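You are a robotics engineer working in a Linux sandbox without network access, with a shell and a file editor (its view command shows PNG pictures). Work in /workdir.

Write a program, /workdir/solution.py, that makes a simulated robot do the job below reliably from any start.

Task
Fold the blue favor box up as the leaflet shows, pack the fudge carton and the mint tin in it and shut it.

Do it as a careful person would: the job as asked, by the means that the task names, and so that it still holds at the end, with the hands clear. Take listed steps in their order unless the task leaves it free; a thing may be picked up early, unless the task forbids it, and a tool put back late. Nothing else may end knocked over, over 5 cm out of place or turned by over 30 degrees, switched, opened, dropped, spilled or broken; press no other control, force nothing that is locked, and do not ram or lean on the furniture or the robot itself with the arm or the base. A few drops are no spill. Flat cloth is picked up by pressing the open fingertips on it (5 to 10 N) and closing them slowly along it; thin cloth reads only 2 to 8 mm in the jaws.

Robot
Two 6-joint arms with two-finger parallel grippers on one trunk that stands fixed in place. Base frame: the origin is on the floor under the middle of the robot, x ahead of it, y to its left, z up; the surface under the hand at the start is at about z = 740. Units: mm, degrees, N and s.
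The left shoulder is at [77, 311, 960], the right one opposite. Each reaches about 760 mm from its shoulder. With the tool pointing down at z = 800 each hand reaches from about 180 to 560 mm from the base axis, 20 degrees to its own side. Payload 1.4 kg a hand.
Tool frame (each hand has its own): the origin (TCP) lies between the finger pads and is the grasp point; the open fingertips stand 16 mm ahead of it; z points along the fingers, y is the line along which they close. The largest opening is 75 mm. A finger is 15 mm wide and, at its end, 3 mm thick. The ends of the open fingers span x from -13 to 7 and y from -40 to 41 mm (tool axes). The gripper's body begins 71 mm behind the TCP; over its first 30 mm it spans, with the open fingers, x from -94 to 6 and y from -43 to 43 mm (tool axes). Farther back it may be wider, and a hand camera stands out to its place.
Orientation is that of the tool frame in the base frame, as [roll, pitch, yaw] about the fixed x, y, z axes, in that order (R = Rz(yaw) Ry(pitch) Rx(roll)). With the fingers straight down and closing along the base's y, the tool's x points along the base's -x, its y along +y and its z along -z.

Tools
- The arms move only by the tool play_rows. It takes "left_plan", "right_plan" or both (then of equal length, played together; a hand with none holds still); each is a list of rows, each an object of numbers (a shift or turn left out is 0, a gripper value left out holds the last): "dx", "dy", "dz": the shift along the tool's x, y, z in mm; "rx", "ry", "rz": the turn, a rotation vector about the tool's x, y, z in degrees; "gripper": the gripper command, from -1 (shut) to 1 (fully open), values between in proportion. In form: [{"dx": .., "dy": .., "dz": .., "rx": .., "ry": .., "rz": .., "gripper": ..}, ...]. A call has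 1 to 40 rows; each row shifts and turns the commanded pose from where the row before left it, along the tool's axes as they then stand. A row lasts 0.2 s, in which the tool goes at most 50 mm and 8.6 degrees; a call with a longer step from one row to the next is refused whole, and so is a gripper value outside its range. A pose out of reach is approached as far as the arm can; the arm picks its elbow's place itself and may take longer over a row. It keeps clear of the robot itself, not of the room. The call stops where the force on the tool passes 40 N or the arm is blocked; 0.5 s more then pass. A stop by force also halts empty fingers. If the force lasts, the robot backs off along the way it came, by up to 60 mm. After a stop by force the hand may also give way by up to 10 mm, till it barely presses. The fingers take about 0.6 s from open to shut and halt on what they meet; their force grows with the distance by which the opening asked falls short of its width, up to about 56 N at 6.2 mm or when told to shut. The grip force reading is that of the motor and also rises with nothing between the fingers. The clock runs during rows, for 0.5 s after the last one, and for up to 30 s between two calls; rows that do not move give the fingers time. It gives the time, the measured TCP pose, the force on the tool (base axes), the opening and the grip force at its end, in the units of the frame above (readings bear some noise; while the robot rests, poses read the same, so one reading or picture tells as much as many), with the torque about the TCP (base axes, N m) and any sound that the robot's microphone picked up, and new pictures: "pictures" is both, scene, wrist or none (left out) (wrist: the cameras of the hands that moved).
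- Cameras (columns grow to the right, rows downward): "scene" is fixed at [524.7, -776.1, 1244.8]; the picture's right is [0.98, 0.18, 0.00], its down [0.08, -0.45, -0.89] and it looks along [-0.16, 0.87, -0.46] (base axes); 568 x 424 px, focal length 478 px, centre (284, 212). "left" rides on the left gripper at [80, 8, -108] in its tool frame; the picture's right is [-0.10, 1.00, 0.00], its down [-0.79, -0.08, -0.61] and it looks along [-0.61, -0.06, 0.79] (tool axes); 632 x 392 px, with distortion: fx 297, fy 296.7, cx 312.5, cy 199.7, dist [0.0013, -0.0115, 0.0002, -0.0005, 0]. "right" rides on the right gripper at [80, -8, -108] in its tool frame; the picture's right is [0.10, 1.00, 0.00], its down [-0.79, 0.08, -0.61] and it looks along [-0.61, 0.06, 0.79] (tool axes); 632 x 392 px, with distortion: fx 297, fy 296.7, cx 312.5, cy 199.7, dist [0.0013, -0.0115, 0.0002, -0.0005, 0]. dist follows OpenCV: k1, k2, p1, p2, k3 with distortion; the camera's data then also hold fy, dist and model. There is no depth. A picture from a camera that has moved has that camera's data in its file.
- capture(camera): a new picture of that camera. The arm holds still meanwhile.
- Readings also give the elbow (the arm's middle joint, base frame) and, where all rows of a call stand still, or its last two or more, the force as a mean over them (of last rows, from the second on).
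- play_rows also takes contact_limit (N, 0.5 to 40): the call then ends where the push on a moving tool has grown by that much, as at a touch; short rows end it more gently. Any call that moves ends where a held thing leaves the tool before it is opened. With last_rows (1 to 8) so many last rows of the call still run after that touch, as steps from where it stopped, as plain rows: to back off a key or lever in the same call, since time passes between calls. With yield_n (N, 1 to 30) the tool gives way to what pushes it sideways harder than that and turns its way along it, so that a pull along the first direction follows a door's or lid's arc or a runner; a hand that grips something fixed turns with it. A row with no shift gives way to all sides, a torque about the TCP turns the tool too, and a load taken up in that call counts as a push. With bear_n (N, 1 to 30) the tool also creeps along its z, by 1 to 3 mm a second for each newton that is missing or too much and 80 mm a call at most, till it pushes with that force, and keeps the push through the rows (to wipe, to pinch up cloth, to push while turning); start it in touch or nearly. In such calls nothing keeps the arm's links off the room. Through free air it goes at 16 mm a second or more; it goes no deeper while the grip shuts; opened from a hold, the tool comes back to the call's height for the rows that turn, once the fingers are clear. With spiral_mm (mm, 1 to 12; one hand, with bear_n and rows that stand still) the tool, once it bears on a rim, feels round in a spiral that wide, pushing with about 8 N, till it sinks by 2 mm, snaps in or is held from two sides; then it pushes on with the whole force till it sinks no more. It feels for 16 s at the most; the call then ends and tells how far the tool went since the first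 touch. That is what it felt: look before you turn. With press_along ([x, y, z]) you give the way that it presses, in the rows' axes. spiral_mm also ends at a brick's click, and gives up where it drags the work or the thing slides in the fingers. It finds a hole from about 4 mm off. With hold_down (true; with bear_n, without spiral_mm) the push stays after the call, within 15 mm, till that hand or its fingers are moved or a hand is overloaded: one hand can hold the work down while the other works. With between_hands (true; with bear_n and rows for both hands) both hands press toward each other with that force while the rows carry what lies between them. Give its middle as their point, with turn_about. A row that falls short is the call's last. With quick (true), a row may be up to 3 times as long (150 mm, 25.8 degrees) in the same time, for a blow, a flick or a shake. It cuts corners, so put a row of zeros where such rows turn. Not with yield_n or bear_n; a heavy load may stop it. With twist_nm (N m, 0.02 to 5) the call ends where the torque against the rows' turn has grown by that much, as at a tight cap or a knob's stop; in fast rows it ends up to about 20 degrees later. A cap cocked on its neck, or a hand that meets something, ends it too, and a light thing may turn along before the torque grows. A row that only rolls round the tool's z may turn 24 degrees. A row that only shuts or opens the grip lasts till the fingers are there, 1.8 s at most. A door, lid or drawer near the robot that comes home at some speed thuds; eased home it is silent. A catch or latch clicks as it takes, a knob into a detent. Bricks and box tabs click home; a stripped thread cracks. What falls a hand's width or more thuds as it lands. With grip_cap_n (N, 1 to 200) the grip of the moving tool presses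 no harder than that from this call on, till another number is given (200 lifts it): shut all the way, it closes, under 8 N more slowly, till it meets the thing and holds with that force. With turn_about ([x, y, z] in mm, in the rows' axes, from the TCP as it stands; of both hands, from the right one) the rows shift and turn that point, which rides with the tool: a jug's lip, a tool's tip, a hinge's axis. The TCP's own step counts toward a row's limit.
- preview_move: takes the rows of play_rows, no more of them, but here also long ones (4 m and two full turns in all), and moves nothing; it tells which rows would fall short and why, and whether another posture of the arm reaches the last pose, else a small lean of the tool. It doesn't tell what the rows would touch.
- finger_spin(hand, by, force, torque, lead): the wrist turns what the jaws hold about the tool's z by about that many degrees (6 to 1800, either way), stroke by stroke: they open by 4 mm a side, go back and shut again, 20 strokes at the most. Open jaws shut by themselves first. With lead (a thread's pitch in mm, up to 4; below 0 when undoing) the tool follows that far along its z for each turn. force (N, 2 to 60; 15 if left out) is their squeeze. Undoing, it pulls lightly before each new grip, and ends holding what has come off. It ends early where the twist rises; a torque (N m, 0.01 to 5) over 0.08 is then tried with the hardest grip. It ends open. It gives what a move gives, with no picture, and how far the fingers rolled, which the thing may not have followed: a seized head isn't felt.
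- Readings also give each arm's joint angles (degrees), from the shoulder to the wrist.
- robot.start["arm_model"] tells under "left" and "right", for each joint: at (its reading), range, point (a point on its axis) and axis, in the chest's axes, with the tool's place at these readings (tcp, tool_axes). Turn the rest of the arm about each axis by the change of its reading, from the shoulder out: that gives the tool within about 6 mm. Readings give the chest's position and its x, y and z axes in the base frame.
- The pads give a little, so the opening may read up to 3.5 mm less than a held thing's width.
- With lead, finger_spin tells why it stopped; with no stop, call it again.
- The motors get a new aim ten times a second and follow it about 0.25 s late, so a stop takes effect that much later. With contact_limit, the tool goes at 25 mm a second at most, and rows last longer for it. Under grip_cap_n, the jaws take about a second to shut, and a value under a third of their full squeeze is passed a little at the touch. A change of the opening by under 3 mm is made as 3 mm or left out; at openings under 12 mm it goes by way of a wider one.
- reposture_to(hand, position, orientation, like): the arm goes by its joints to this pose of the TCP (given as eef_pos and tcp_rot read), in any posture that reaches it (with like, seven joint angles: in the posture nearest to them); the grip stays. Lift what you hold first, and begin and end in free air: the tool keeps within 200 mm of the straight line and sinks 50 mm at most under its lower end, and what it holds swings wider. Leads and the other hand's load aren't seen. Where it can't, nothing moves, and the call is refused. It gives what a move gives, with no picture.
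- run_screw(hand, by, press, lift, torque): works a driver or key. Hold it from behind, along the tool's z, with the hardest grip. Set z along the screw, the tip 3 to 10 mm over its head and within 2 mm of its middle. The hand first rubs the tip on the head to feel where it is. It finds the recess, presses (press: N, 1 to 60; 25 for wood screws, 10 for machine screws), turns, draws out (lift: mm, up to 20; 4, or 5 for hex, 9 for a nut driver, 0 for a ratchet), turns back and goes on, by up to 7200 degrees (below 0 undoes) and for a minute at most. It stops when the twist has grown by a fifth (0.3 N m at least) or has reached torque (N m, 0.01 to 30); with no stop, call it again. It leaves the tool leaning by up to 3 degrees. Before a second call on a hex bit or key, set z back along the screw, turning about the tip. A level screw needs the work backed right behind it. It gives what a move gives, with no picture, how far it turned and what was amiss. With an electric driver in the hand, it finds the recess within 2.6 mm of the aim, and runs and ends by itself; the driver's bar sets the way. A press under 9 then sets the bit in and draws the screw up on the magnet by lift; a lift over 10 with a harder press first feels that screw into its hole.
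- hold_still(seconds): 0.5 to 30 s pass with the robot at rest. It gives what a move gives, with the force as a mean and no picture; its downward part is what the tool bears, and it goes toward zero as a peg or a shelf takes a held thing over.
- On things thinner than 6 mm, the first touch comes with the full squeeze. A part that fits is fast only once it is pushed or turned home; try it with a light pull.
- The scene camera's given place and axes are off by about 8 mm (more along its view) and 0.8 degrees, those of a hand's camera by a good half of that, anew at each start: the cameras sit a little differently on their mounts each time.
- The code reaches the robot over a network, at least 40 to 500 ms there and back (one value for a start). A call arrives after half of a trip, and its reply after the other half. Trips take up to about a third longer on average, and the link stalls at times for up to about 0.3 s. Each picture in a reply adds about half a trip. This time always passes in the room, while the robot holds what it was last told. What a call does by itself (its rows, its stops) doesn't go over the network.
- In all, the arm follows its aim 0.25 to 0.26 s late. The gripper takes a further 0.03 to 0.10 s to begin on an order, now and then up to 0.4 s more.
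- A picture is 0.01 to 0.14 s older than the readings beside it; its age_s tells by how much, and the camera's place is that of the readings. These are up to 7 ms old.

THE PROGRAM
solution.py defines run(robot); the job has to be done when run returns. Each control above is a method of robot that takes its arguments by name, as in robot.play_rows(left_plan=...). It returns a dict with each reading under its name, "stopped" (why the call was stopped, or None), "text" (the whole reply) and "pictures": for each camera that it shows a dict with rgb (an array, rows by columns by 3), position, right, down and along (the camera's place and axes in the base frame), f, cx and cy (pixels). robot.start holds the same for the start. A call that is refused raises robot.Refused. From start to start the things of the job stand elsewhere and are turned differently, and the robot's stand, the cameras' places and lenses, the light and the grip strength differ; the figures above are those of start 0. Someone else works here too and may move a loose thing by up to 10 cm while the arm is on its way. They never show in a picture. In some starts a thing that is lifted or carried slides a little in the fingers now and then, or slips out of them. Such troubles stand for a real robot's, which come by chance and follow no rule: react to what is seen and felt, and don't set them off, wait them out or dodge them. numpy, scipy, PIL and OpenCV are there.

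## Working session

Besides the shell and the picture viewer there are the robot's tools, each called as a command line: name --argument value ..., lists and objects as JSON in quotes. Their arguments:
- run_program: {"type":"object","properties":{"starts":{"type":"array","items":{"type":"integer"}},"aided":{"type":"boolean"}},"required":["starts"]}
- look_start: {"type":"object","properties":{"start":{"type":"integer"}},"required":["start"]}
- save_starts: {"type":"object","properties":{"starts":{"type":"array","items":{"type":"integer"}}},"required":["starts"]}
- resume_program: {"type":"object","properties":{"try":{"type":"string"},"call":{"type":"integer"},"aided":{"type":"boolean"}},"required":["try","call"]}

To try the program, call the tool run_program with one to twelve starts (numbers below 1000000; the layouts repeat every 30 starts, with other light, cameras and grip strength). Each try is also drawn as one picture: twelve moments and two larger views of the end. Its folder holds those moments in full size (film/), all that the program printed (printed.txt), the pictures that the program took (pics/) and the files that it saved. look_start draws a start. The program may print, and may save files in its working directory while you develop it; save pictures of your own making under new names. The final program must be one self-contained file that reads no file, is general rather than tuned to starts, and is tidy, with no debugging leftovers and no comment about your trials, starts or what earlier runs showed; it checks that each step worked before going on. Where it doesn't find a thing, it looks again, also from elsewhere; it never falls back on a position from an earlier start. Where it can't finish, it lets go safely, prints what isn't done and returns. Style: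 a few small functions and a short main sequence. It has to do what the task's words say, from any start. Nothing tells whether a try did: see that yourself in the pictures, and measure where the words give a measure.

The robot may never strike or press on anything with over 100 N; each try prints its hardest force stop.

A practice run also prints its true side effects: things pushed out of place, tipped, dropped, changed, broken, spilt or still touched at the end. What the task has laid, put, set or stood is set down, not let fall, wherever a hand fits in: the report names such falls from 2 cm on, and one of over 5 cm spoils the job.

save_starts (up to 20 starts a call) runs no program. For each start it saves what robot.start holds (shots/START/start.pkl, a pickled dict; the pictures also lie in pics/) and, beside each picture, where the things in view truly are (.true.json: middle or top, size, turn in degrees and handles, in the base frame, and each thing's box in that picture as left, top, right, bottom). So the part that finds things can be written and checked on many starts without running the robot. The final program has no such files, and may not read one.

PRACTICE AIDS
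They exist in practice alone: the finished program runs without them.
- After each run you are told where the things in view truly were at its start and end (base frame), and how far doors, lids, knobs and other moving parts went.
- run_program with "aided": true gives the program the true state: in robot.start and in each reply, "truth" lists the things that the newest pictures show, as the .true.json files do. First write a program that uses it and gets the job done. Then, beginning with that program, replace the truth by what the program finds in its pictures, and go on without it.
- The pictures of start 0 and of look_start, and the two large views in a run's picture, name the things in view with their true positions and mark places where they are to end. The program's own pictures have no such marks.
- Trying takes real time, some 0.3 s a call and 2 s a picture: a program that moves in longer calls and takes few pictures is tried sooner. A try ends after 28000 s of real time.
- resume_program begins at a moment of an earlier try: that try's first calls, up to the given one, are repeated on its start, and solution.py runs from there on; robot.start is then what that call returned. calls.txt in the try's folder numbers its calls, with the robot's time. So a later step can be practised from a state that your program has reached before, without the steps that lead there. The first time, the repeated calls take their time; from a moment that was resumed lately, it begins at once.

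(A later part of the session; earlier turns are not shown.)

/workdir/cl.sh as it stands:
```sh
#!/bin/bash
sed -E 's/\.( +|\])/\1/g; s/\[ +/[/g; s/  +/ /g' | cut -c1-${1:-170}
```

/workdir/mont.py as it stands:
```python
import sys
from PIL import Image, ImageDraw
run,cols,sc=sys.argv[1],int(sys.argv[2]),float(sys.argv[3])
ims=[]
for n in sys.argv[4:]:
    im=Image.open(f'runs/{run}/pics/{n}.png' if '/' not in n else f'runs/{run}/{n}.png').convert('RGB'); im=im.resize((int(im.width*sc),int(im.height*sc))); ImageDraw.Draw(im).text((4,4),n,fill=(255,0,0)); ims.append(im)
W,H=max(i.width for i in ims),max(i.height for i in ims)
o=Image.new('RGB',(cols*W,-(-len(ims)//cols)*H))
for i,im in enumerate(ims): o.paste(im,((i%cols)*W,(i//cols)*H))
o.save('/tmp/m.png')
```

run_program --starts '[300,301,302,303,304,305,306,307,308,309]' --aided true

```text
start 300: the program ran to its end; ended at 1326 s after 611 calls; force stops 0; side effects: none; picture: runs/129_start300/film.png
truly, at the start (base frame, mm): blue favor box middle [403.0, -22.0, 741.0], turned 106.0 degrees; fudge carton middle [449.0, 230.0, 749.0], turned -125.0 degrees; blue favor box inside top [401.0, -22.0, 743.0], turned 106.0 degrees; mint tin middle [407.0, -253.0, 749.0], turned -165.0 degrees; blue favor box left back ear middle [349.0, -153.0, 741.0], turned to 0.0 degrees (shut 90.0, open 0.0); blue favor box left lid wing middle [264.0, -165.0, 741.0], turned to 0.0 degrees (shut 90.0, open 0.0); blue favor box right back ear middle [289.0, 63.0, 741.0], turned to 0.0 degrees (shut 90.0, open 0.0); blue favor box right side middle [373.0, 86.0, 741.0], turned to -0.0 degrees (shut 90.0, open 0.0); blue favor box back wall middle [319.0, -45.0, 741.0], turned to -0.0 degrees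 (shut 90.0, open 0.0); blue favor box lid middle [240.0, -67.0, 741.0], turned to -0.0 degrees (shut 90.0, open 0.0); blue favor box left side middle [433.0, -130.0, 741.0], turned to -0.0 degrees (shut 90.0, open 0.0); blue favor box right lid wing middle [210.0, 29.0, 741.0], turned to 0.0 degrees (shut 90.0, open 0.0); blue favor box right front ear middle [457.0, 109.0, 741.0], turned to -0.0 degrees (shut 90.0, open 0.0); blue favor box lid flap middle [165.0, -88.0, 741.0], turned to -0.0 degrees (shut 90.0, open 0.0); blue favor box left front ear middle [517.0, -106.0, 741.0], turned to -0.0 degrees (shut 90.0, open 0.0); blue favor box front wall middle [487.0, 1.0, 741.0], turned to -0.0 degrees (shut 90.0, open 0.0)
truly, at the end (base frame, mm): blue favor box wall top middle [364.0, 95.0, 793.0], turned to 84.0 degrees (shut 90.0, open 0.0); blue favor box front wall middle [363.0, 98.0, 767.0], turned to 89.5 degrees (shut 90.0, open 0.0); blue favor box inner wall middle [364.0, 91.0, 768.0], turned to 95.3 degrees (shut 90.0, open 0.0); blue favor box back wall middle [383.0, -24.0, 767.0], turned to 87.7 degrees (shut 90.0, open 0.0); blue favor box lid middle [374.0, 30.0, 789.0], turned to 95.6 degrees (shut 90.0, open 0.0); blue favor box left side middle [458.0, 51.0, 767.0], turned to 91.1 degrees (shut 90.0, open 0.0); blue favor box right lid wing middle [294.0, 19.0, 770.0], turned to 92.3 degrees (shut 90.0, open 0.0); blue favor box right side middle [287.0, 24.0, 767.0], turned to 89.8 degrees (shut 90.0, open 0.0); leaflet middle [789.0, 63.0, 873.0], turned -73.0 degrees
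truly, parts that move: blue favor box left back ear turns from 90 (shut) to 0 (open) degrees: 0 at the start, -29 to 147.6 on the way, 89.5 at the end; blue favor box left lid wing turns from 90 (shut) to 0 (open) degrees: 0 at the start, 0 to 161.4 on the way, 95 at the end; blue favor box right back ear turns from 90 (shut) to 0 (open) degrees: 0 at the start, -66.8 to 147.6 on the way, 89.5 at the end; blue favor box right side turns from 90 (shut) to 0 (open) degrees: -0 at the start, -0 to 157.4 on the way, 89.8 at the end; blue favor box back wall turns from 90 (shut) to 0 (open) degrees: -0 at the start, -4.5 to 90.5 on the way, 87.7 at the end; blue favor box lid turns from 90 (shut) to 0 (open) degrees: -0 at the start, -0.3 to 95.6 on the way, 95.6 at the end; blue favor box left side turns from 90 (shut) to 0 (open) degrees: -0 at the start, -0 to 147.1 on the way, 91.1 at the end; blue favor box right lid wing turns from 90 (shut) to 0 (open) degrees: 0 at the start, 0 to 156.6 on the way, 92.3 at the end
Trouble while trying to fold the left lid wing: the panel slipped off the finger
Trouble while trying to fold the back wall, lid, lid flap: the box is not where it was
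The box is folded, packed and shut.

start 301: the program ran to its end; ended at 482 s after 285 calls; force stops 0; side effects: none; picture: runs/129_start301/film.png
truly, at the start (base frame, mm): blue favor box middle [307.0, 9.0, 741.0], turned 163.0 degrees; fudge carton middle [498.0, 347.0, 749.0], turned 131.0 degrees; blue favor box inside top [306.0, 8.0, 743.0], turned 163.0 degrees; mint tin middle [530.0, -217.0, 749.0], turned -54.0 degrees; blue favor box wall top middle [340.0, 121.0, 741.0], turned to -0.0 degrees (shut 90.0, open 0.0); blue favor box inner wall middle [349.0, 148.0, 741.0], turned to -0.0 degrees (shut 90.0, open 0.0); blue favor box front wall middle [332.0, 93.0, 741.0], turned to -0.0 degrees (shut 90.0, open 0.0); blue favor box right front ear middle [225.0, 126.0, 741.0], turned to -0.0 degrees (shut 90.0, open 0.0); blue favor box right side middle [199.0, 42.0, 741.0], turned to -0.0 degrees (shut 90.0, open 0.0); blue favor box left front ear middle [439.0, 61.0, 741.0], turned to -0.0 degrees (shut 90.0, open 0.0); blue favor box left side middle [414.0, -23.0, 741.0], turned to -0.0 degrees (shut 90.0, open 0.0); blue favor box back wall middle [282.0, -74.0, 741.0], turned to -0.0 degrees (shut 90.0, open 0.0); blue favor box left back ear middle [389.0, -106.0, 741.0], turned to 0.0 degrees (shut 90.0, open 0.0); red plug middle [390.0, -795.0, 747.0], turned -90.0 degrees; blue favor box lid middle [258.0, -153.0, 741.0], turned to 0.0 degrees (shut 90.0, open 0.0); blue favor box lid flap middle [235.0, -227.0, 741.0], turned to -0.0 degrees (shut 90.0, open 0.0)
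truly, at the end (base frame, mm): blue favor box middle [307.0, 9.0, 741.0], turned 163.0 degrees; fudge carton middle [336.0, 416.0, 749.0], turned -180.0 degrees; blue favor box inside top [306.0, 8.0, 743.0], turned 163.0 degrees; mint tin middle [533.0, -230.0, 765.0], turned -6.0 degrees; blue favor box left lid wing middle [353.0, -184.0, 741.0], turned to 0.0 degrees (shut 90.0, open 0.0); blue favor box lid flap middle [235.0, -227.0, 741.0], turned to -0.0 degrees (shut 90.0, open 0.0); blue favor box inner wall middle [349.0, 148.0, 741.0], turned to -0.0 degrees (shut 90.0, open 0.0); blue favor box lid middle [258.0, -153.0, 741.0], turned to 0.0 degrees (shut 90.0, open 0.0); blue favor box left back ear middle [389.0, -106.0, 741.0], turned to 0.0 degrees (shut 90.0, open 0.0); blue favor box wall top middle [340.0, 121.0, 741.0], turned to -0.0 degrees (shut 90.0, open 0.0); blue favor box right front ear middle [225.0, 126.0, 741.0], turned to -0.0 degrees (shut 90.0, open 0.0); blue favor box front wall middle [332.0, 93.0, 741.0], turned to -0.0 degrees (shut 90.0, open 0.0); blue favor box back wall middle [282.0, -74.0, 741.0], turned to -0.0 degrees (shut 90.0, open 0.0); blue favor box right lid wing middle [161.0, -126.0, 741.0], turned to 0.0 degrees (shut 90.0, open 0.0); red plug middle [390.0, -795.0, 747.0], turned -90.0 degrees; blue favor box left front ear middle [439.0, 61.0, 741.0], turned to -0.0 degrees (shut 90.0, open 0.0)
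truly, parts that move: blue favor box wall top turns from 90 (shut) to 0 (open) degrees: -0 at the start, -0 to -0 on the way, -0 at the end; blue favor box inner wall turns from 90 (shut) to 0 (open) degrees: -0 at the start, -0 to -0 on the way, -0 at the end; blue favor box front wall turns from 90 (shut) to 0 (open) degrees: -0 at the start, -0 to -0 on the way, -0 at the end; blue favor box right front ear turns from 90 (shut) to 0 (open) degrees: -0 at the start, -0 to -0 on the way, -0 at the end; blue favor box right side turns from 90 (shut) to 0 (open) degrees: -0 at the start, -0 to -0 on the way, -0 at the end; blue favor box left front ear turns from 90 (shut) to 0 (open) degrees: -0 at the start, -0 to -0 on the way, -0 at the end; blue favor box left side turns from 90 (shut) to 0 (open) degrees: -0 at the start, -0 to -0 on the way, -0 at the end; blue favor box back wall turns from 90 (shut) to 0 (open) degrees: -0 at the start, -0 to -0 on the way, -0 at the end
Trouble while trying to set the mint tin aside: the mint tin is not in the right hand
Trouble while trying to set the mint tin aside: the mint tin is not to be seen
Trouble while trying to set the mint tin aside: the mint tin is not to be seen
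Trouble while trying to set the mint tin aside: the mint tin is not to be seen
Trouble while trying to set the mint tin aside: the mint tin is not to be seen
Trouble while trying to set the mint tin aside: the mint tin is not in the right hand
Trouble while trying to set the mint tin aside: the mint tin is not where it was
Trouble while trying to set the mint tin aside: the mint tin is not to be seen
Trouble while trying to set the mint tin aside: the mint tin is not to be seen
Not done: set the mint tin aside; fold the left side; fold the right side; fold the left front ear; fold the right front ear; fold the front wall, wall top, inner wall; fold the left back ear; fold the right back ear; fold the left lid wing; fold the right lid wing; fold the lid flap; fold the back wall; pack the fudge carton; pack the mint tin; fold the back wall, lid, lid flap

start 302: the program ran to its end; ended at 1465 s after 629 calls; force stops 0; side effects: none; picture: runs/129_start302/film.png
truly, at the start (base frame, mm): blue favor box middle [390.0, -116.0, 741.0], turned -52.0 degrees; fudge carton middle [298.0, 129.0, 749.0], turned 153.0 degrees; blue favor box inside top [391.0, -115.0, 743.0], turned -52.0 degrees; mint tin middle [475.0, -373.0, 749.0], turned -26.0 degrees; blue favor box left side middle [320.0, -28.0, 741.0], turned to -0.0 degrees (shut 90.0, open 0.0); blue favor box left back ear middle [388.0, 26.0, 741.0], turned to 0.0 degrees (shut 90.0, open 0.0); blue favor box left front ear middle [252.0, -83.0, 741.0], turned to -0.0 degrees (shut 90.0, open 0.0); blue favor box left lid wing middle [462.0, 70.0, 741.0], turned to 0.0 degrees (shut 90.0, open 0.0); blue favor box back wall middle [458.0, -62.0, 741.0], turned to -0.0 degrees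 (shut 90.0, open 0.0); blue favor box front wall middle [321.0, -170.0, 741.0], turned to -0.0 degrees (shut 90.0, open 0.0); blue favor box wall top middle [299.0, -188.0, 741.0], turned to -0.0 degrees (shut 90.0, open 0.0); blue favor box inner wall middle [277.0, -206.0, 741.0], turned to -0.0 degrees (shut 90.0, open 0.0); blue favor box lid middle [522.0, -11.0, 741.0], turned to -0.0 degrees (shut 90.0, open 0.0); blue favor box right side middle [460.0, -204.0, 741.0], turned to -0.0 degrees (shut 90.0, open 0.0); blue favor box lid flap middle [583.0, 37.0, 741.0], turned to 0.0 degrees (shut 90.0, open 0.0); blue favor box right back ear middle [527.0, -150.0, 741.0], turned to 0.0 degrees (shut 90.0, open 0.0)
truly, at the end (base frame, mm): blue favor box wall top middle [361.0, 103.0, 793.0], turned to 88.1 degrees (shut 90.0, open 0.0); blue favor box front wall middle [361.0, 106.0, 767.0], turned to 89.4 degrees (shut 90.0, open 0.0); blue favor box inner wall middle [362.0, 99.0, 768.0], turned to 91.1 degrees (shut 90.0, open 0.0); blue favor box lid flap middle [362.0, 94.0, 769.0], turned to 86.0 degrees (shut 90.0, open 0.0); blue favor box back wall middle [376.0, -18.0, 767.0], turned to 87.6 degrees (shut 90.0, open 0.0); blue favor box lid middle [369.0, 38.0, 791.0], turned to 93.7 degrees (shut 90.0, open 0.0); blue favor box left side middle [454.0, 55.0, 767.0], turned to 91.1 degrees (shut 90.0, open 0.0); blue favor box right lid wing middle [288.0, 30.0, 773.0], turned to 91.7 degrees (shut 90.0, open 0.0); blue favor box right side middle [282.0, 34.0, 767.0], turned to 89.5 degrees (shut 90.0, open 0.0); leaflet middle [768.0, -83.0, 873.0], turned -107.0 degrees
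truly, parts that move: blue favor box left side turns from 90 (shut) to 0 (open) degrees: -0 at the start, -0 to 147.7 on the way, 91.1 at the end; blue favor box left back ear turns from 90 (shut) to 0 (open) degrees: 0 at the start, -32 to 147.3 on the way, 89.5 at the end; blue favor box left front ear turns from 90 (shut) to 0 (open) degrees: -0 at the start, -32 to 151.2 on the way, 89.6 at the end; blue favor box left lid wing turns from 90 (shut) to 0 (open) degrees: 0 at the start, 0 to 159.2 on the way, 94 at the end; blue favor box back wall turns from 90 (shut) to 0 (open) degrees: -0 at the start, -4.3 to 90.5 on the way, 87.6 at the end; blue favor box front wall turns from 90 (shut) to 0 (open) degrees: -0 at the start, -0 to 90.6 on the way, 89.4 at the end; blue favor box wall top turns from 90 (shut) to 0 (open) degrees: -0 at the start, -0 to 98.4 on the way, 88.1 at the end; blue favor box inner wall turns from 90 (shut) to 0 (open) degrees: -0 at the start, -1.4 to 111.6 on the way, 91.1 at the end
Trouble while trying to fold the left side: the panel slipped off the finger
Trouble while trying to fold the left side: the panel slipped off the finger
The box is folded, packed and shut.

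start 303: the program ran to its end; ended at 1258 s after 580 calls; force stops 0; side effects: none; picture: runs/129_start303/film.png
truly, at the start (base frame, mm): blue favor box middle [499.0, 109.0, 741.0], turned -162.0 degrees; fudge carton middle [491.0, 451.0, 749.0], turned 168.0 degrees; blue favor box inside top [500.0, 108.0, 743.0], turned -162.0 degrees; mint tin middle [437.0, -222.0, 749.0], turned 112.0 degrees; blue favor box right back ear middle [419.0, -7.0, 741.0], turned to 0.0 degrees (shut 90.0, open 0.0); blue favor box right side middle [393.0, 75.0, 741.0], turned to -0.0 degrees (shut 90.0, open 0.0); blue favor box right lid wing middle [456.0, -85.0, 741.0], turned to 0.0 degrees (shut 90.0, open 0.0); blue favor box right front ear middle [366.0, 159.0, 741.0], turned to -0.0 degrees (shut 90.0, open 0.0); blue favor box back wall middle [526.0, 26.0, 741.0], turned to -0.0 degrees (shut 90.0, open 0.0); blue favor box lid middle [551.0, -52.0, 741.0], turned to -0.0 degrees (shut 90.0, open 0.0); blue favor box lid flap middle [574.0, -126.0, 741.0], turned to 0.0 degrees (shut 90.0, open 0.0); blue favor box front wall middle [473.0, 192.0, 741.0], turned to -0.0 degrees (shut 90.0, open 0.0); blue favor box wall top middle [464.0, 220.0, 741.0], turned to -0.0 degrees (shut 90.0, open 0.0); blue favor box inner wall middle [455.0, 247.0, 741.0], turned to -0.0 degrees (shut 90.0, open 0.0); blue favor box left lid wing middle [648.0, -24.0, 741.0], turned to 0.0 degrees (shut 90.0, open 0.0); blue favor box left back ear middle [632.0, 61.0, 741.0], turned to 0.0 degrees (shut 90.0, open 0.0)
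truly, at the end (base frame, mm): blue favor box middle [377.0, 50.0, 741.0], turned -175.0 degrees; blue favor box wall top middle [372.0, 109.0, 793.0], turned to 83.9 degrees (shut 90.0, open 0.0); blue favor box front wall middle [371.0, 112.0, 767.0], turned to 89.5 degrees (shut 90.0, open 0.0); blue favor box inner wall middle [372.0, 105.0, 768.0], turned to 95.3 degrees (shut 90.0, open 0.0); blue favor box lid flap middle [372.0, 100.0, 769.0], turned to 85.8 degrees (shut 90.0, open 0.0); blue favor box back wall middle [383.0, -12.0, 767.0], turned to 87.6 degrees (shut 90.0, open 0.0); blue favor box lid middle [378.0, 43.0, 791.0], turned to 93.8 degrees (shut 90.0, open 0.0); blue favor box left side middle [463.0, 58.0, 767.0], turned to 90.8 degrees (shut 90.0, open 0.0); blue favor box right lid wing middle [297.0, 38.0, 772.0], turned to 92.7 degrees (shut 90.0, open 0.0); blue favor box right side middle [291.0, 42.0, 767.0], turned to 89.5 degrees (shut 90.0, open 0.0)
truly, parts that move: blue favor box right back ear turns from 90 (shut) to 0 (open) degrees: 0 at the start, -32.4 to 147.5 on the way, 89.4 at the end; blue favor box right side turns from 90 (shut) to 0 (open) degrees: -0 at the start, -0 to 147.9 on the way, 89.5 at the end; blue favor box right lid wing turns from 90 (shut) to 0 (open) degrees: 0 at the start, 0 to 157 on the way, 92.7 at the end; blue favor box right front ear turns from 90 (shut) to 0 (open) degrees: -0 at the start, -32.5 to 150.5 on the way, 89.6 at the end; blue favor box back wall turns from 90 (shut) to 0 (open) degrees: -0 at the start, -1.9 to 90.5 on the way, 87.6 at the end; blue favor box lid turns from 90 (shut) to 0 (open) degrees: -0 at the start, -0.2 to 93.9 on the way, 93.8 at the end; blue favor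 box lid flap turns from 90 (shut) to 0 (open) degrees: 0 at the start, 0 to 108.5 on the way, 85.8 at the end; blue favor box front wall turns from 90 (shut) to 0 (open) degrees: -0 at the start, -0 to 90.6 on the way, 89.5 at the end
The box is folded, packed and shut.

start 304: the program ran to its end; ended at 1254 s after 612 calls; force stops 0; side effects: none; picture: runs/129_start304/film.png
truly, at the start (base frame, mm): blue favor box middle [451.0, -55.0, 741.0], turned 96.0 degrees; fudge carton middle [336.0, 266.0, 749.0], turned -107.0 degrees; blue favor box inside top [449.0, -55.0, 743.0], turned 96.0 degrees; mint tin middle [498.0, -258.0, 749.0], turned 154.0 degrees; blue favor box right back ear middle [353.0, 48.0, 741.0], turned to 0.0 degrees (shut 90.0, open 0.0); blue favor box right lid wing middle [270.0, 28.0, 741.0], turned to 0.0 degrees (shut 90.0, open 0.0); blue favor box right side middle [440.0, 56.0, 741.0], turned to -0.0 degrees (shut 90.0, open 0.0); blue favor box back wall middle [364.0, -64.0, 741.0], turned to -0.0 degrees (shut 90.0, open 0.0); blue favor box lid middle [282.0, -72.0, 741.0], turned to -0.0 degrees (shut 90.0, open 0.0); blue favor box right front ear middle [527.0, 65.0, 741.0], turned to -0.0 degrees (shut 90.0, open 0.0); blue favor box lid flap middle [205.0, -79.0, 741.0], turned to -0.0 degrees (shut 90.0, open 0.0); blue favor box front wall middle [538.0, -47.0, 741.0], turned to -0.0 degrees (shut 90.0, open 0.0); blue favor box left lid wing middle [289.0, -172.0, 741.0], turned to 0.0 degrees (shut 90.0, open 0.0); blue favor box wall top middle [566.0, -44.0, 741.0], turned to -0.0 degrees (shut 90.0, open 0.0); blue favor box left back ear middle [375.0, -175.0, 741.0], turned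 to 0.0 degrees (shut 90.0, open 0.0); blue favor box inner wall middle [595.0, -41.0, 741.0], turned to -0.0 degrees (shut 90.0, open 0.0)
truly, at the end (base frame, mm): blue favor box middle [364.0, 43.0, 741.0], turned -176.0 degrees; blue favor box wall top middle [359.0, 102.0, 793.0], turned to 86.2 degrees (shut 90.0, open 0.0); blue favor box front wall middle [359.0, 105.0, 767.0], turned to 89.5 degrees (shut 90.0, open 0.0); blue favor box inner wall middle [360.0, 98.0, 768.0], turned to 93.0 degrees (shut 90.0, open 0.0); blue favor box lid flap middle [360.0, 93.0, 766.0], turned to 84.6 degrees (shut 90.0, open 0.0); blue favor box back wall middle [368.0, -19.0, 767.0], turned to 87.7 degrees (shut 90.0, open 0.0); blue favor box lid middle [364.0, 36.0, 790.0], turned to 95.1 degrees (shut 90.0, open 0.0); blue favor box left side middle [450.0, 50.0, 767.0], turned to 90.2 degrees (shut 90.0, open 0.0); blue favor box right lid wing middle [284.0, 32.0, 771.0], turned to 94.1 degrees (shut 90.0, open 0.0); blue favor box right side middle [277.0, 37.0, 767.0], turned to 90.4 degrees (shut 90.0, open 0.0); leaflet middle [795.0, -102.0, 873.0], turned -93.0 degrees
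truly, parts that move: blue favor box right back ear turns from 90 (shut) to 0 (open) degrees: 0 at the start, -64.6 to 148.7 on the way, 89.5 at the end; blue favor box right lid wing turns from 90 (shut) to 0 (open) degrees: 0 at the start, 0 to 160 on the way, 94.1 at the end; blue favor box right side turns from 90 (shut) to 0 (open) degrees: -0 at the start, -0 to 157 on the way, 90.4 at the end; blue favor box back wall turns from 90 (shut) to 0 (open) degrees: -0 at the start, -3.9 to 90.5 on the way, 87.7 at the end; blue favor box lid turns from 90 (shut) to 0 (open) degrees: -0 at the start, -0.1 to 95.1 on the way, 95.1 at the end; blue favor box right front ear turns from 90 (shut) to 0 (open) degrees: -0 at the start, -64.7 to 150.7 on the way, 89.6 at the end; blue favor box lid flap turns from 90 (shut) to 0 (open) degrees: -0 at the start, -0 to 103.2 on the way, 84.6 at the end; blue favor box front wall turns from 90 (shut) to 0 (open) degrees: -0 at the start, -0 to 90.6 on the way, 89.5 at the end
Trouble while trying to set the fudge carton aside: the fudge carton is not in the left hand
The box is folded, packed and shut.

start 305: the program ran to its end; ended at 1238 s after 582 calls; force stops 0; side effects: none; picture: runs/129_start305/film.png
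truly, at the start (base frame, mm): blue favor box middle [384.0, 19.0, 741.0], turned 122.0 degrees; fudge carton middle [478.0, 235.0, 749.0], turned -137.0 degrees; blue favor box inside top [383.0, 18.0, 743.0], turned 122.0 degrees; mint tin middle [273.0, -281.0, 749.0], turned 9.0 degrees; blue favor box left back ear middle [370.0, -122.0, 741.0], turned to 0.0 degrees (shut 90.0, open 0.0); blue favor box left lid wing middle [291.0, -157.0, 741.0], turned to 0.0 degrees (shut 90.0, open 0.0); blue favor box left side middle [444.0, -76.0, 741.0], turned to -0.0 degrees (shut 90.0, open 0.0); blue favor box back wall middle [310.0, -27.0, 741.0], turned to -0.0 degrees (shut 90.0, open 0.0); blue favor box lid middle [241.0, -70.0, 741.0], turned to 0.0 degrees (shut 90.0, open 0.0); blue favor box lid flap middle [175.0, -111.0, 741.0], turned to -0.0 degrees (shut 90.0, open 0.0); blue favor box left front ear middle [518.0, -30.0, 741.0], turned to -0.0 degrees (shut 90.0, open 0.0); blue favor box right lid wing middle [185.0, 14.0, 741.0], turned to 0.0 degrees (shut 90.0, open 0.0); blue favor box front wall middle [458.0, 65.0, 741.0], turned to -0.0 degrees (shut 90.0, open 0.0); blue favor box right back ear middle [251.0, 68.0, 741.0], turned to 0.0 degrees (shut 90.0, open 0.0); blue favor box wall top middle [483.0, 81.0, 741.0], turned to -0.0 degrees (shut 90.0, open 0.0); blue favor box right side middle [325.0, 114.0, 741.0], turned to -0.0 degrees (shut 90.0, open 0.0)
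truly, at the end (base frame, mm): blue favor box wall top middle [349.0, 106.0, 793.0], turned to 85.3 degrees (shut 90.0, open 0.0); blue favor box front wall middle [349.0, 110.0, 767.0], turned to 89.5 degrees (shut 90.0, open 0.0); blue favor box inner wall middle [349.0, 102.0, 768.0], turned to 93.8 degrees (shut 90.0, open 0.0); blue favor box lid flap middle [350.0, 98.0, 769.0], turned to 86.2 degrees (shut 90.0, open 0.0); blue favor box back wall middle [364.0, -14.0, 767.0], turned to 87.6 degrees (shut 90.0, open 0.0); blue favor box lid middle [357.0, 41.0, 791.0], turned to 93.5 degrees (shut 90.0, open 0.0); blue favor box left side middle [442.0, 59.0, 767.0], turned to 91.1 degrees (shut 90.0, open 0.0); blue favor box right lid wing middle [276.0, 34.0, 773.0], turned to 91.8 degrees (shut 90.0, open 0.0); blue favor box right side middle [270.0, 37.0, 767.0], turned to 89.5 degrees (shut 90.0, open 0.0); leaflet middle [729.0, -188.0, 873.0], turned -94.0 degrees
truly, parts that move: blue favor box left back ear turns from 90 (shut) to 0 (open) degrees: 0 at the start, -33.9 to 147.7 on the way, 89.5 at the end; blue favor box left lid wing turns from 90 (shut) to 0 (open) degrees: 0 at the start, 0 to 159 on the way, 93.9 at the end; blue favor box left side turns from 90 (shut) to 0 (open) degrees: -0 at the start, -0 to 148.2 on the way, 91.1 at the end; blue favor box back wall turns from 90 (shut) to 0 (open) degrees: -0 at the start, -4.2 to 90.5 on the way, 87.6 at the end; blue favor box lid turns from 90 (shut) to 0 (open) degrees: 0 at the start, -0.3 to 93.6 on the way, 93.5 at the end; blue favor box lid flap turns from 90 (shut) to 0 (open) degrees: -0 at the start, -0 to 104 on the way, 86.2 at the end; blue favor box left front ear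 turns from 90 (shut) to 0 (open) degrees: -0 at the start, -33.9 to 150.1 on the way, 89.6 at the end; blue favor box right lid wing turns from 90 (shut) to 0 (open) degrees: 0 at the start, 0 to 155.4 on the way, 91.8 at the end
The box is folded, packed and shut.

start 306: the program ran to its end; ended at 1413 s after 665 calls; force stops 0; side effects: none; picture: runs/129_start306/film.png
truly, at the start (base frame, mm): blue favor box middle [452.0, -58.0, 741.0], turned -90.0 degrees; fudge carton middle [496.0, 172.0, 749.0], turned -12.0 degrees; blue favor box inside top [454.0, -58.0, 743.0], turned -90.0 degrees; mint tin middle [470.0, -261.0, 749.0], turned 165.0 degrees; blue favor box right front ear middle [365.0, -170.0, 741.0], turned to -0.0 degrees (shut 90.0, open 0.0)
truly, at the end (base frame, mm): blue favor box wall top middle [350.0, 110.0, 793.0], turned to 84.6 degrees (shut 90.0, open 0.0); blue favor box front wall middle [349.0, 114.0, 767.0], turned to 89.5 degrees (shut 90.0, open 0.0); blue favor box inner wall middle [350.0, 107.0, 768.0], turned to 94.6 degrees (shut 90.0, open 0.0); blue favor box lid flap middle [351.0, 102.0, 770.0], turned to 86.6 degrees (shut 90.0, open 0.0); blue favor box back wall middle [364.0, -10.0, 767.0], turned to 87.5 degrees (shut 90.0, open 0.0); blue favor box lid middle [358.0, 45.0, 792.0], turned to 93.1 degrees (shut 90.0, open 0.0); blue favor box left side middle [442.0, 62.0, 767.0], turned to 91.2 degrees (shut 90.0, open 0.0); blue favor box right lid wing middle [276.0, 38.0, 773.0], turned to 90.5 degrees (shut 90.0, open 0.0); blue favor box right side middle [271.0, 42.0, 767.0], turned to 89.4 degrees (shut 90.0, open 0.0)
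truly, parts that move: blue favor box right front ear turns from 90 (shut) to 0 (open) degrees: -0 at the start, -30.5 to 149.7 on the way, 89.6 at the end; blue favor box right side turns from 90 (shut) to 0 (open) degrees: -0 at the start, -0 to 147.4 on the way, 89.4 at the end; blue favor box left front ear turns from 90 (shut) to 0 (open) degrees: -0 at the start, -40 to 150.4 on the way, 89.6 at the end; blue favor box front wall turns from 90 (shut) to 0 (open) degrees: -0 at the start, -0 to 90.5 on the way, 89.5 at the end; blue favor box wall top turns from 90 (shut) to 0 (open) degrees: -0 at the start, -0 to 97.9 on the way, 84.6 at the end; blue favor box left side turns from 90 (shut) to 0 (open) degrees: -0 at the start, -0 to 149.7 on the way, 91.2 at the end; blue favor box inner wall turns from 90 (shut) to 0 (open) degrees: -0 at the start, -0 to 111.8 on the way, 94.6 at the end; blue favor box right back ear turns from 90 (shut) to 0 (open) degrees: 0 at the start, -30.4 to 147.3 on the way, 89.4 at the end
Trouble while trying to fold the right side: the panel slipped off the finger
Trouble while trying to fold the lid flap: the panel slipped off the finger
The box is folded, packed and shut.

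start 307: the program ran to its end; ended at 1243 s after 575 calls; force stops 0; side effects: none; picture: runs/129_start307/film.png
truly, at the start (base frame, mm): blue favor box middle [454.0, -202.0, 741.0], turned 29.0 degrees; fudge carton middle [454.0, 192.0, 749.0], turned -73.0 degrees; blue favor box inside top [454.0, -200.0, 743.0], turned 29.0 degrees; mint tin middle [511.0, -424.0, 749.0], turned 154.0 degrees; blue favor box lid flap middle [335.0, 14.0, 741.0], turned to 0.0 degrees (shut 90.0, open 0.0); blue favor box left lid wing middle [283.0, -100.0, 741.0], turned to 0.0 degrees (shut 90.0, open 0.0); blue favor box lid middle [372.0, -54.0, 741.0], turned to -0.0 degrees (shut 90.0, open 0.0); blue favor box right lid wing middle [459.0, -3.0, 741.0], turned to 0.0 degrees (shut 90.0, open 0.0); blue favor box back wall middle [412.0, -126.0, 741.0], turned to -0.0 degrees (shut 90.0, open 0.0); blue favor box left back ear middle [314.0, -180.0, 741.0], turned to 0.0 degrees (shut 90.0, open 0.0); blue favor box right back ear middle [510.0, -72.0, 741.0], turned to 0.0 degrees (shut 90.0, open 0.0); blue favor box left front ear middle [399.0, -333.0, 741.0], turned to -0.0 degrees (shut 90.0, open 0.0); blue favor box left side middle [356.0, -256.0, 741.0], turned to -0.0 degrees (shut 90.0, open 0.0); blue favor box right side middle [552.0, -147.0, 741.0], turned to -0.0 degrees (shut 90.0, open 0.0); blue favor box inner wall middle [525.0, -328.0, 741.0], turned to -0.0 degrees (shut 90.0, open 0.0); blue favor box wall top middle [511.0, -303.0, 741.0], turned to -0.0 degrees (shut 90.0, open 0.0)
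truly, at the end (base frame, mm): blue favor box middle [362.0, 49.0, 741.0], turned -171.0 degrees; blue favor box wall top middle [353.0, 107.0, 793.0], turned to 87.6 degrees (shut 90.0, open 0.0); blue favor box front wall middle [352.0, 110.0, 767.0], turned to 89.5 degrees (shut 90.0, open 0.0); blue favor box inner wall middle [353.0, 103.0, 768.0], turned to 91.7 degrees (shut 90.0, open 0.0); blue favor box lid flap middle [354.0, 99.0, 769.0], turned to 85.9 degrees (shut 90.0, open 0.0); blue favor box back wall middle [372.0, -13.0, 767.0], turned to 87.6 degrees (shut 90.0, open 0.0); blue favor box lid middle [363.0, 42.0, 791.0], turned to 93.8 degrees (shut 90.0, open 0.0); blue favor box left lid wing middle [443.0, 58.0, 772.0], turned to 91.8 degrees (shut 90.0, open 0.0); blue favor box left side middle [447.0, 63.0, 767.0], turned to 91.2 degrees (shut 90.0, open 0.0); blue favor box right lid wing middle [283.0, 31.0, 772.0], turned to 91.9 degrees (shut 90.0, open 0.0); blue favor box right side middle [277.0, 35.0, 767.0], turned to 90.3 degrees (shut 90.0, open 0.0)
truly, parts that move: blue favor box lid flap turns from 90 (shut) to 0 (open) degrees: 0 at the start, 0 to 105.1 on the way, 85.9 at the end; blue favor box left lid wing turns from 90 (shut) to 0 (open) degrees: 0 at the start, 0 to 154.9 on the way, 91.8 at the end; blue favor box lid turns from 90 (shut) to 0 (open) degrees: -0 at the start, -0.1 to 93.8 on the way, 93.8 at the end; blue favor box right lid wing turns from 90 (shut) to 0 (open) degrees: 0 at the start, 0 to 155.3 on the way, 91.9 at the end; blue favor box back wall turns from 90 (shut) to 0 (open) degrees: -0 at the start, -4.1 to 90.5 on the way, 87.6 at the end; blue favor box left back ear turns from 90 (shut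) to 0 (open) degrees: 0 at the start, -52.6 to 148.3 on the way, 89.5 at the end; blue favor box right back ear turns from 90 (shut) to 0 (open) degrees: 0 at the start, -34.3 to 147.5 on the way, 89.5 at the end; blue favor box left front ear turns from 90 (shut) to 0 (open) degrees: -0 at the start, -52.7 to 151.2 on the way, 89.6 at the end
Trouble while trying to fold the lid flap: the panel slipped off the finger
The box is folded, packed and shut.

start 308: the program ran to its end; ended at 1319 s after 593 calls; force stops 0; side effects: none; picture: runs/129_start308/film.png
truly, at the start (base frame, mm): blue favor box middle [465.0, 34.0, 741.0], turned -146.0 degrees; fudge carton middle [426.0, 290.0, 749.0], turned 166.0 degrees; blue favor box inside top [466.0, 33.0, 743.0], turned -146.0 degrees; mint tin middle [396.0, -403.0, 749.0], turned -176.0 degrees; blue favor box right back ear middle [421.0, -100.0, 741.0], turned to 0.0 degrees (shut 90.0, open 0.0); blue favor box right side middle [372.0, -28.0, 741.0], turned to -0.0 degrees (shut 90.0, open 0.0); blue favor box right lid wing middle [478.0, -165.0, 741.0], turned to 0.0 degrees (shut 90.0, open 0.0); blue favor box right front ear middle [324.0, 44.0, 741.0], turned to -0.0 degrees (shut 90.0, open 0.0); blue favor box back wall middle [514.0, -38.0, 741.0], turned to -0.0 degrees (shut 90.0, open 0.0); blue favor box lid middle [560.0, -106.0, 741.0], turned to -0.0 degrees (shut 90.0, open 0.0); blue favor box front wall middle [417.0, 107.0, 741.0], turned to -0.0 degrees (shut 90.0, open 0.0); blue favor box wall top middle [401.0, 131.0, 741.0], turned to -0.0 degrees (shut 90.0, open 0.0); blue favor box lid flap middle [603.0, -171.0, 741.0], turned to 0.0 degrees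 (shut 90.0, open 0.0); blue favor box inner wall middle [385.0, 154.0, 741.0], turned to -0.0 degrees (shut 90.0, open 0.0); blue favor box left back ear middle [607.0, 24.0, 741.0], turned to 0.0 degrees (shut 90.0, open 0.0); blue favor box left lid wing middle [645.0, -53.0, 741.0], turned to 0.0 degrees (shut 90.0, open 0.0)
truly, at the end (base frame, mm): blue favor box wall top middle [359.0, 108.0, 793.0], turned to 85.5 degrees (shut 90.0, open 0.0); blue favor box front wall middle [359.0, 112.0, 767.0], turned to 89.5 degrees (shut 90.0, open 0.0); blue favor box lid flap middle [360.0, 100.0, 771.0], turned to 87.0 degrees (shut 90.0, open 0.0); blue favor box inner wall middle [359.0, 105.0, 768.0], turned to 93.6 degrees (shut 90.0, open 0.0); blue favor box back wall middle [374.0, -12.0, 767.0], turned to 87.5 degrees (shut 90.0, open 0.0); blue favor box lid middle [367.0, 43.0, 792.0], turned to 92.7 degrees (shut 90.0, open 0.0); blue favor box left side middle [451.0, 61.0, 767.0], turned to 91.1 degrees (shut 90.0, open 0.0); blue favor box right lid wing middle [287.0, 36.0, 774.0], turned to 94.1 degrees (shut 90.0, open 0.0); blue favor box right side middle [280.0, 40.0, 767.0], turned to 89.3 degrees (shut 90.0, open 0.0); leaflet middle [791.0, -25.0, 873.0], turned -94.0 degrees
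truly, parts that move: blue favor box right back ear turns from 90 (shut) to 0 (open) degrees: 0 at the start, -43.9 to 148.1 on the way, 89.4 at the end; blue favor box right side turns from 90 (shut) to 0 (open) degrees: -0 at the start, -0 to 150.9 on the way, 89.3 at the end; blue favor box right lid wing turns from 90 (shut) to 0 (open) degrees: 0 at the start, 0 to 159.9 on the way, 94.1 at the end; blue favor box right front ear turns from 90 (shut) to 0 (open) degrees: -0 at the start, -43.9 to 149.9 on the way, 89.6 at the end; blue favor box back wall turns from 90 (shut) to 0 (open) degrees: -0 at the start, -2.9 to 90.5 on the way, 87.5 at the end; blue favor box lid turns from 90 (shut) to 0 (open) degrees: -0 at the start, -0.1 to 92.7 on the way, 92.7 at the end; blue favor box front wall turns from 90 (shut) to 0 (open) degrees: -0 at the start, -0.1 to 90.6 on the way, 89.5 at the end; blue favor box wall top turns from 90 (shut) to 0 (open) degrees: -0 at the start, -0 to 98.3 on the way, 85.5 at the end
Trouble while trying to pack the mint tin: the mint tin is not in the right hand
The box is folded, packed and shut.

start 309: the program ran to its end; ended at 1265 s after 582 calls; force stops 0; side effects: none; picture: runs/129_start309/film.png
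truly, at the start (base frame, mm): blue favor box middle [537.0, 53.0, 741.0], turned 43.0 degrees; fudge carton middle [595.0, 251.0, 749.0], turned -165.0 degrees; blue favor box inside top [536.0, 54.0, 743.0], turned 43.0 degrees; mint tin middle [402.0, -112.0, 749.0], turned 85.0 degrees; blue favor box left side middle [456.0, -24.0, 741.0], turned to -0.0 degrees (shut 90.0, open 0.0); blue favor box left back ear middle [396.0, 39.0, 741.0], turned to 0.0 degrees (shut 90.0, open 0.0); blue favor box left front ear middle [516.0, -88.0, 741.0], turned to -0.0 degrees (shut 90.0, open 0.0); blue favor box left lid wing middle [346.0, 109.0, 741.0], turned to 0.0 degrees (shut 90.0, open 0.0); blue favor box back wall middle [477.0, 116.0, 741.0], turned to -0.0 degrees (shut 90.0, open 0.0); blue favor box front wall middle [597.0, -11.0, 741.0], turned to -0.0 degrees (shut 90.0, open 0.0); blue favor box lid middle [421.0, 176.0, 741.0], turned to -0.0 degrees (shut 90.0, open 0.0); blue favor box wall top middle [617.0, -32.0, 741.0], turned to -0.0 degrees (shut 90.0, open 0.0); blue favor box inner wall middle [636.0, -52.0, 741.0], turned to -0.0 degrees (shut 90.0, open 0.0); blue favor box lid flap middle [368.0, 232.0, 741.0], turned to 0.0 degrees (shut 90.0, open 0.0); blue favor box right lid wing middle [492.0, 247.0, 741.0], turned to 0.0 degrees (shut 90.0, open 0.0); blue favor box right side middle [619.0, 130.0, 741.0], turned to -0.0 degrees (shut 90.0, open 0.0)
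truly, at the end (base frame, mm): blue favor box wall top middle [353.0, 119.0, 793.0], turned to 88.8 degrees (shut 90.0, open 0.0); blue favor box front wall middle [352.0, 122.0, 767.0], turned to 89.4 degrees (shut 90.0, open 0.0); blue favor box inner wall middle [353.0, 115.0, 768.0], turned to 90.4 degrees (shut 90.0, open 0.0); blue favor box lid flap middle [354.0, 110.0, 765.0], turned to 84.0 degrees (shut 90.0, open 0.0); blue favor box back wall middle [369.0, -2.0, 767.0], turned to 87.7 degrees (shut 90.0, open 0.0); blue favor box lid middle [362.0, 54.0, 789.0], turned to 95.6 degrees (shut 90.0, open 0.0); blue favor box left lid wing middle [442.0, 66.0, 770.0], turned to 92.4 degrees (shut 90.0, open 0.0); blue favor box left side middle [446.0, 72.0, 767.0], turned to 91.1 degrees (shut 90.0, open 0.0); blue favor box right lid wing middle [281.0, 44.0, 770.0], turned to 92.2 degrees (shut 90.0, open 0.0); blue favor box right side middle [275.0, 49.0, 767.0], turned to 90.0 degrees (shut 90.0, open 0.0)
truly, parts that move: blue favor box left side turns from 90 (shut) to 0 (open) degrees: -0 at the start, -0 to 147.6 on the way, 91.1 at the end; blue favor box left back ear turns from 90 (shut) to 0 (open) degrees: 0 at the start, -31.3 to 148.9 on the way, 89.5 at the end; blue favor box left front ear turns from 90 (shut) to 0 (open) degrees: -0 at the start, -31.4 to 148.6 on the way, 89.6 at the end; blue favor box left lid wing turns from 90 (shut) to 0 (open) degrees: 0 at the start, 0 to 156.5 on the way, 92.4 at the end; blue favor box back wall turns from 90 (shut) to 0 (open) degrees: -0 at the start, -4.7 to 90.5 on the way, 87.7 at the end; blue favor box front wall turns from 90 (shut) to 0 (open) degrees: -0 at the start, -0 to 90.6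 on the way, 89.4 at the end; blue favor box lid turns from 90 (shut) to 0 (open) degrees: -0 at the start, -0.2 to 95.6 on the way, 95.6 at the end; blue favor box wall top turns from 90 (shut) to 0 (open) degrees: -0 at the start, -0 to 98.2 on the way, 88.8 at the end
The box is folded, packed and shut.
```

```bash
cd /workdir && awk '/^== 3/{p=1} p' runs/129_start301/log.txt | head -26 | ./cl.sh 200; echo; for n in 304 308; do grep -B8 -A9 "TROUBLE.*not in the" runs/129_start$n/log.txt | ./cl.sh 150; echo; done; grep -B3 -A8 "TROUBLE.*not where" runs/129_start300/log.txt | ./cl.sh 150; ls runs/129_start301/pics | grep right.png | sed -n 12,32p | tr '\n' ' '
```

```text
== 3 set the mint tin aside call 35 t 66
 #41 find mint tin r 10 [523 -217 49] err [-7 0] z 1 off 
 45 pick:5 r[520 -215 805] d[-4 2 -6] w75 F[-11 -2 -1] 
 #46 find mint tin r 11 [524 -220 18] err [-6 -3] z 1 off 
 48 pick:14 r[522 -222 769] d[-2 -2 -2] w75 F[-0 -0 -2] 
 49 pick:15 r[525 -221 757] d[1 -1 16] w75 F[-0 -1 14] 
 TROUBLE #50 the mint tin is not in the right hand ['set_aside:842', 'pick:800', 'check_held:807']
 TROUBLE #76 the mint tin is not to be seen ['set_aside:835', 'locate:755']
 #88 find mint tin r 1 [512 -210 0] err [-8 -29] z -14 off 
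 TROUBLE #102 the mint tin is not to be seen ['set_aside:835', 'locate:755']
 #114 find mint tin r 1 [511 -210 3] err [-8 -29] z -14 off 
 TROUBLE #128 the mint tin is not to be seen ['set_aside:835', 'locate:755']
 #140 find mint tin r 1 [511 -212 7] err [-8 -31] z -14 off 
 TROUBLE #154 the mint tin is not to be seen ['set_aside:835', 'locate:755']
 #166 find mint tin r 2 [511 -208 5] err [-8 -27] z -14 off 
 184 pick:5 r[511 -210 807] d[0 -2 -4] w75 F[-11 -3 0] 
 #185 find mint tin r 1 [515 -218 9] err [-4 -37] z -14 off 
 187 pick:14 r[514 -203 781] d[-2 15 10] w75 F[1 4 12] 
 188 pick:15 r[517 -219 740] d[2 -1 -1] w75 F[4 3 13] 
 TROUBLE #189 the mint tin is not in the right hand ['set_aside:842', 'pick:800', 'check_held:807']
 #202 find mint tin r 2 [528 -259 13] err [-5 -29] z -15 off 
 220 pick:5 r[525 -257 804] d[-3 2 -7] w75 F[-10 -1 -0] 
 TROUBLE #221 the mint tin is not where it was ['set_aside:842', 'pick:802']
 TROUBLE #247 the mint tin is not to be seen ['set_aside:835', 'locate:755']
 TROUBLE #273 the mint tin is not to be seen ['set_aside:835', 'locate:755']
 TROUBLE #279 None gave up

 #10 calibrate l ok 0.85 [450 -53 6] err [-1 2 -0] 0s
== 2 set the fudge carton aside call 10 t 15
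 #14 find fudge carton l 14 [336 269 73] err [-0 3] z 1 off 
 18 pick:5 l[335 270 810] d[-1 1 -1] w75 F[5 1 -2] 
 #19 find fudge carton l 9 [336 268 73] err [0 2] z 1 off 
 21 pick:14 l[335 267 769] d[-1 -1 -2] w61 F[4 1 -2] 
 22 pick:15 l[333 268 741] d[-3 -1 -0] w61 F[0 2 9] 
 ! stop stopped in row 10 (left hand): the held thing left the tool; the commanded pose is now the measured one
 TROUBLE #26 the fudge carton is not in the left hand ['set_aside:843', 'carry_thing:813', 'check_held:807']
 #36 find fudge carton l 11 [333 383 20] err [0 3] z 1 off 
 40 pick:5 l[330 380 810] d[-4 -3 -1] w75 F[0 -0 3] 
 #41 find fudge carton l 9 [335 383 20] err [2 3] z 1 off 
 43 pick:14 l[333 382 770] d[-1 -1 -1] w61 F[-6 -1 2] 
 44 pick:15 l[334 383 740] d[-1 -0 -1] w60 F[1 -0 7] 
 #48 find fudge carton l 0 [0 0 0] err [-430 -435] z 1 off [428 -440]
 50 set_down:7 l[424 437 744] d[-6 -3 -5] w36 F[6 2 -4] 
 51 set_down:8 l[426 440 741] d[-4 -0 -0] w36 F[-3 -2 6] 
 53 set_down:10 l[429 440 847] d[-1 -0 -3] w48 F[-0 -1 -2] 

 #505 find fudge carton r 11 [396 47 99] err [-2 3] z -2 off 
== 16 pack the mint tin call 505 t 1136
 #507 pack lr ok 0.88 [362 44 99] err [-2 0 -0] wt=56/85 iw=84/94 1s
 #511 find mint tin r 8 [392 -401 27] err [-4 2] z 1 off 
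 513 pick:5 r[391 -403 811] d[-1 -2 -0] w75 F[-6 2 1] 
 #514 find mint tin r 11 [394 -402 180] err [-2 0] z 1 off 
 516 pick:14 r[391 -402 769] d[-3 0 -2] w75 F[-4 1 1] 
 517 pick:15 r[392 -403 738] d[-2 -0 -3] w75 F[-2 2 7] 
 TROUBLE #518 the mint tin is not in the right hand ['pack:1222', 'pick:800', 'check_held:807']
 #526 pack lr ok 0.89 [362 44 99] err [-2 -0 -0] wt=55/85 iw=83/94 1s
 #532 find mint tin r 11 [451 -338 153] err [-2 0] z 1 off 
 534 pick:5 r[446 -338 803] d[-5 0 -8] w75 F[-6 2 2] 
 #535 find mint tin r 11 [451 -339 180] err [-2 0] z 1 off 
 537 pick:14 r[448 -339 766] d[-3 0 -5] w75 F[6 -0 -2] 
 538 pick:15 r[449 -339 738] d[-2 -0 -3] w75 F[-3 -0 6] 
 #545 find mint tin r 0 [0 0 0] err [-329 -37] z -1 off [-15 329]
 547 set_down:7 r[327 35 751] d[-2 -1 -1] w48 F[-4 -6 1] 
 548 set_down:8 r[325 31 740] d[-4 -4 -4] w48 F[1 2 6] 

== 17 fold the back wall, lid, lid flap call 562 t 1211
 #564 step lr ok 0.84 [363 37 99] err [-9 -0 0] wt=73/83 iw=82/96 bw=27/32 lid=7/0 lf=54/57 5s
 #566 lower_lid l FAIL 0.35 [363 37 99] err [-9 -0 0] wt=73/83 iw=82/96 bw=27/32 lid=7/0 2s
 TROUBLE #566 the box is not where it was ['step:1322', 'shut:1298', 'lower_lid:1246', 'hover:636']
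 #574 step lr ok 0.90 [364 37 99] err [-8 -0 0] wt=71/83 iw=82/96 bw=30/32 lid=3/0 lf=55/57 5s
 #576 lower_lid l ok 0.45 [364 36 99] err [-8 -1 0] wt=71/83 iw=82/96 0s
 #611 step lr ok 0.85 [365 36 99] err [-8 -1 -0] wt=71/84 iw=82/95 bw=94/88 lid=83/96 lf=86/84 5s
END call 611 t 1326.2 pics 111
051_right.png 053_right.png 056_right.png 059_right.png 075_right.png 078_right.png 081_right.png 083_right.png 085_right.png 088_right.png 090_right.png 093_right.png 095_right.png 098_right.png 107_right.png 109_right.png 112_right.png 114_right.png 116_right.png 119_right.png 121_right.png 
```

```bash
cd /workdir && python3 mont.py 129_start301 3 .68 056_right 059_right 075_right 078_right 081_right 083_right 085_right 093_right 095_right; sed -n 44,56p runs/129_start301/calls.txt | tr '\n' ';'
```

```text
44 82.6 s play_rows;45 85.0 s play_rows;46 85.9 s play_rows;47 87.8 s play_rows;48 88.8 s play_rows;49 91.3 s play_rows;50 96.6 s play_rows;51 97.8 s play_rows;52 99.1 s play_rows;53 100.3 s play_rows;54 103.8 s play_rows;55 104.8 s reposture_to;56 105.7 s reposture_to;
```

View /tmp/m.png

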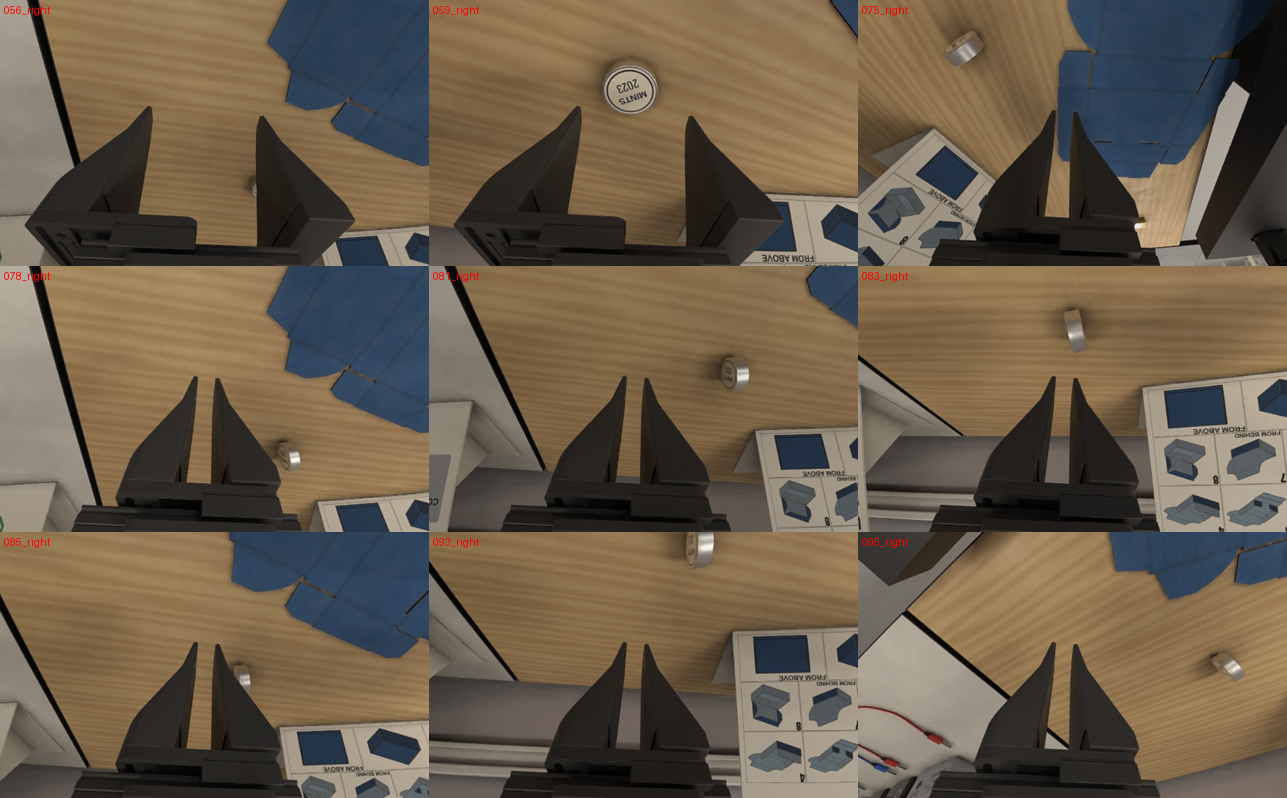

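```bash
cd /workdir && for d in runs/*_start*; do [ -f $d/log.txt ] && awk -v d=$(basename $d) '/^== /{s=$2} /left the tool/{print d, "step", s}' $d/log.txt; done | tr '\n' ';'; echo; echo "full logs:"; grep -l "^== 16" runs/*/log.txt | wc -l; grep -h "pick:15" runs/12[79]*/log.txt | sed -E 's/.*d\[ *([-0-9.]+) +([-0-9.]+) +([-0-9.]+)\].*/\3/' | sort -n | uniq -c | tr '\n' ';'
```

```text
040_start0 step ;076_start22 step 8;087_start2 step 8;087_start2 step 8;092_start2 step 17;095_start5 step 3;100_start9 step 8;116_start32 step 8;117_start37 step 8;129_start304 step 2;129_start306 step 8;
full logs:
62
      1 -6.;      1 -5.;      5 -4.;     12 -3.;      6 -2.;     10 -1.;      5 -0.;      5 0.;      2 1.;      2 2.;      1 3.;      1 4.;      1 16.;
```

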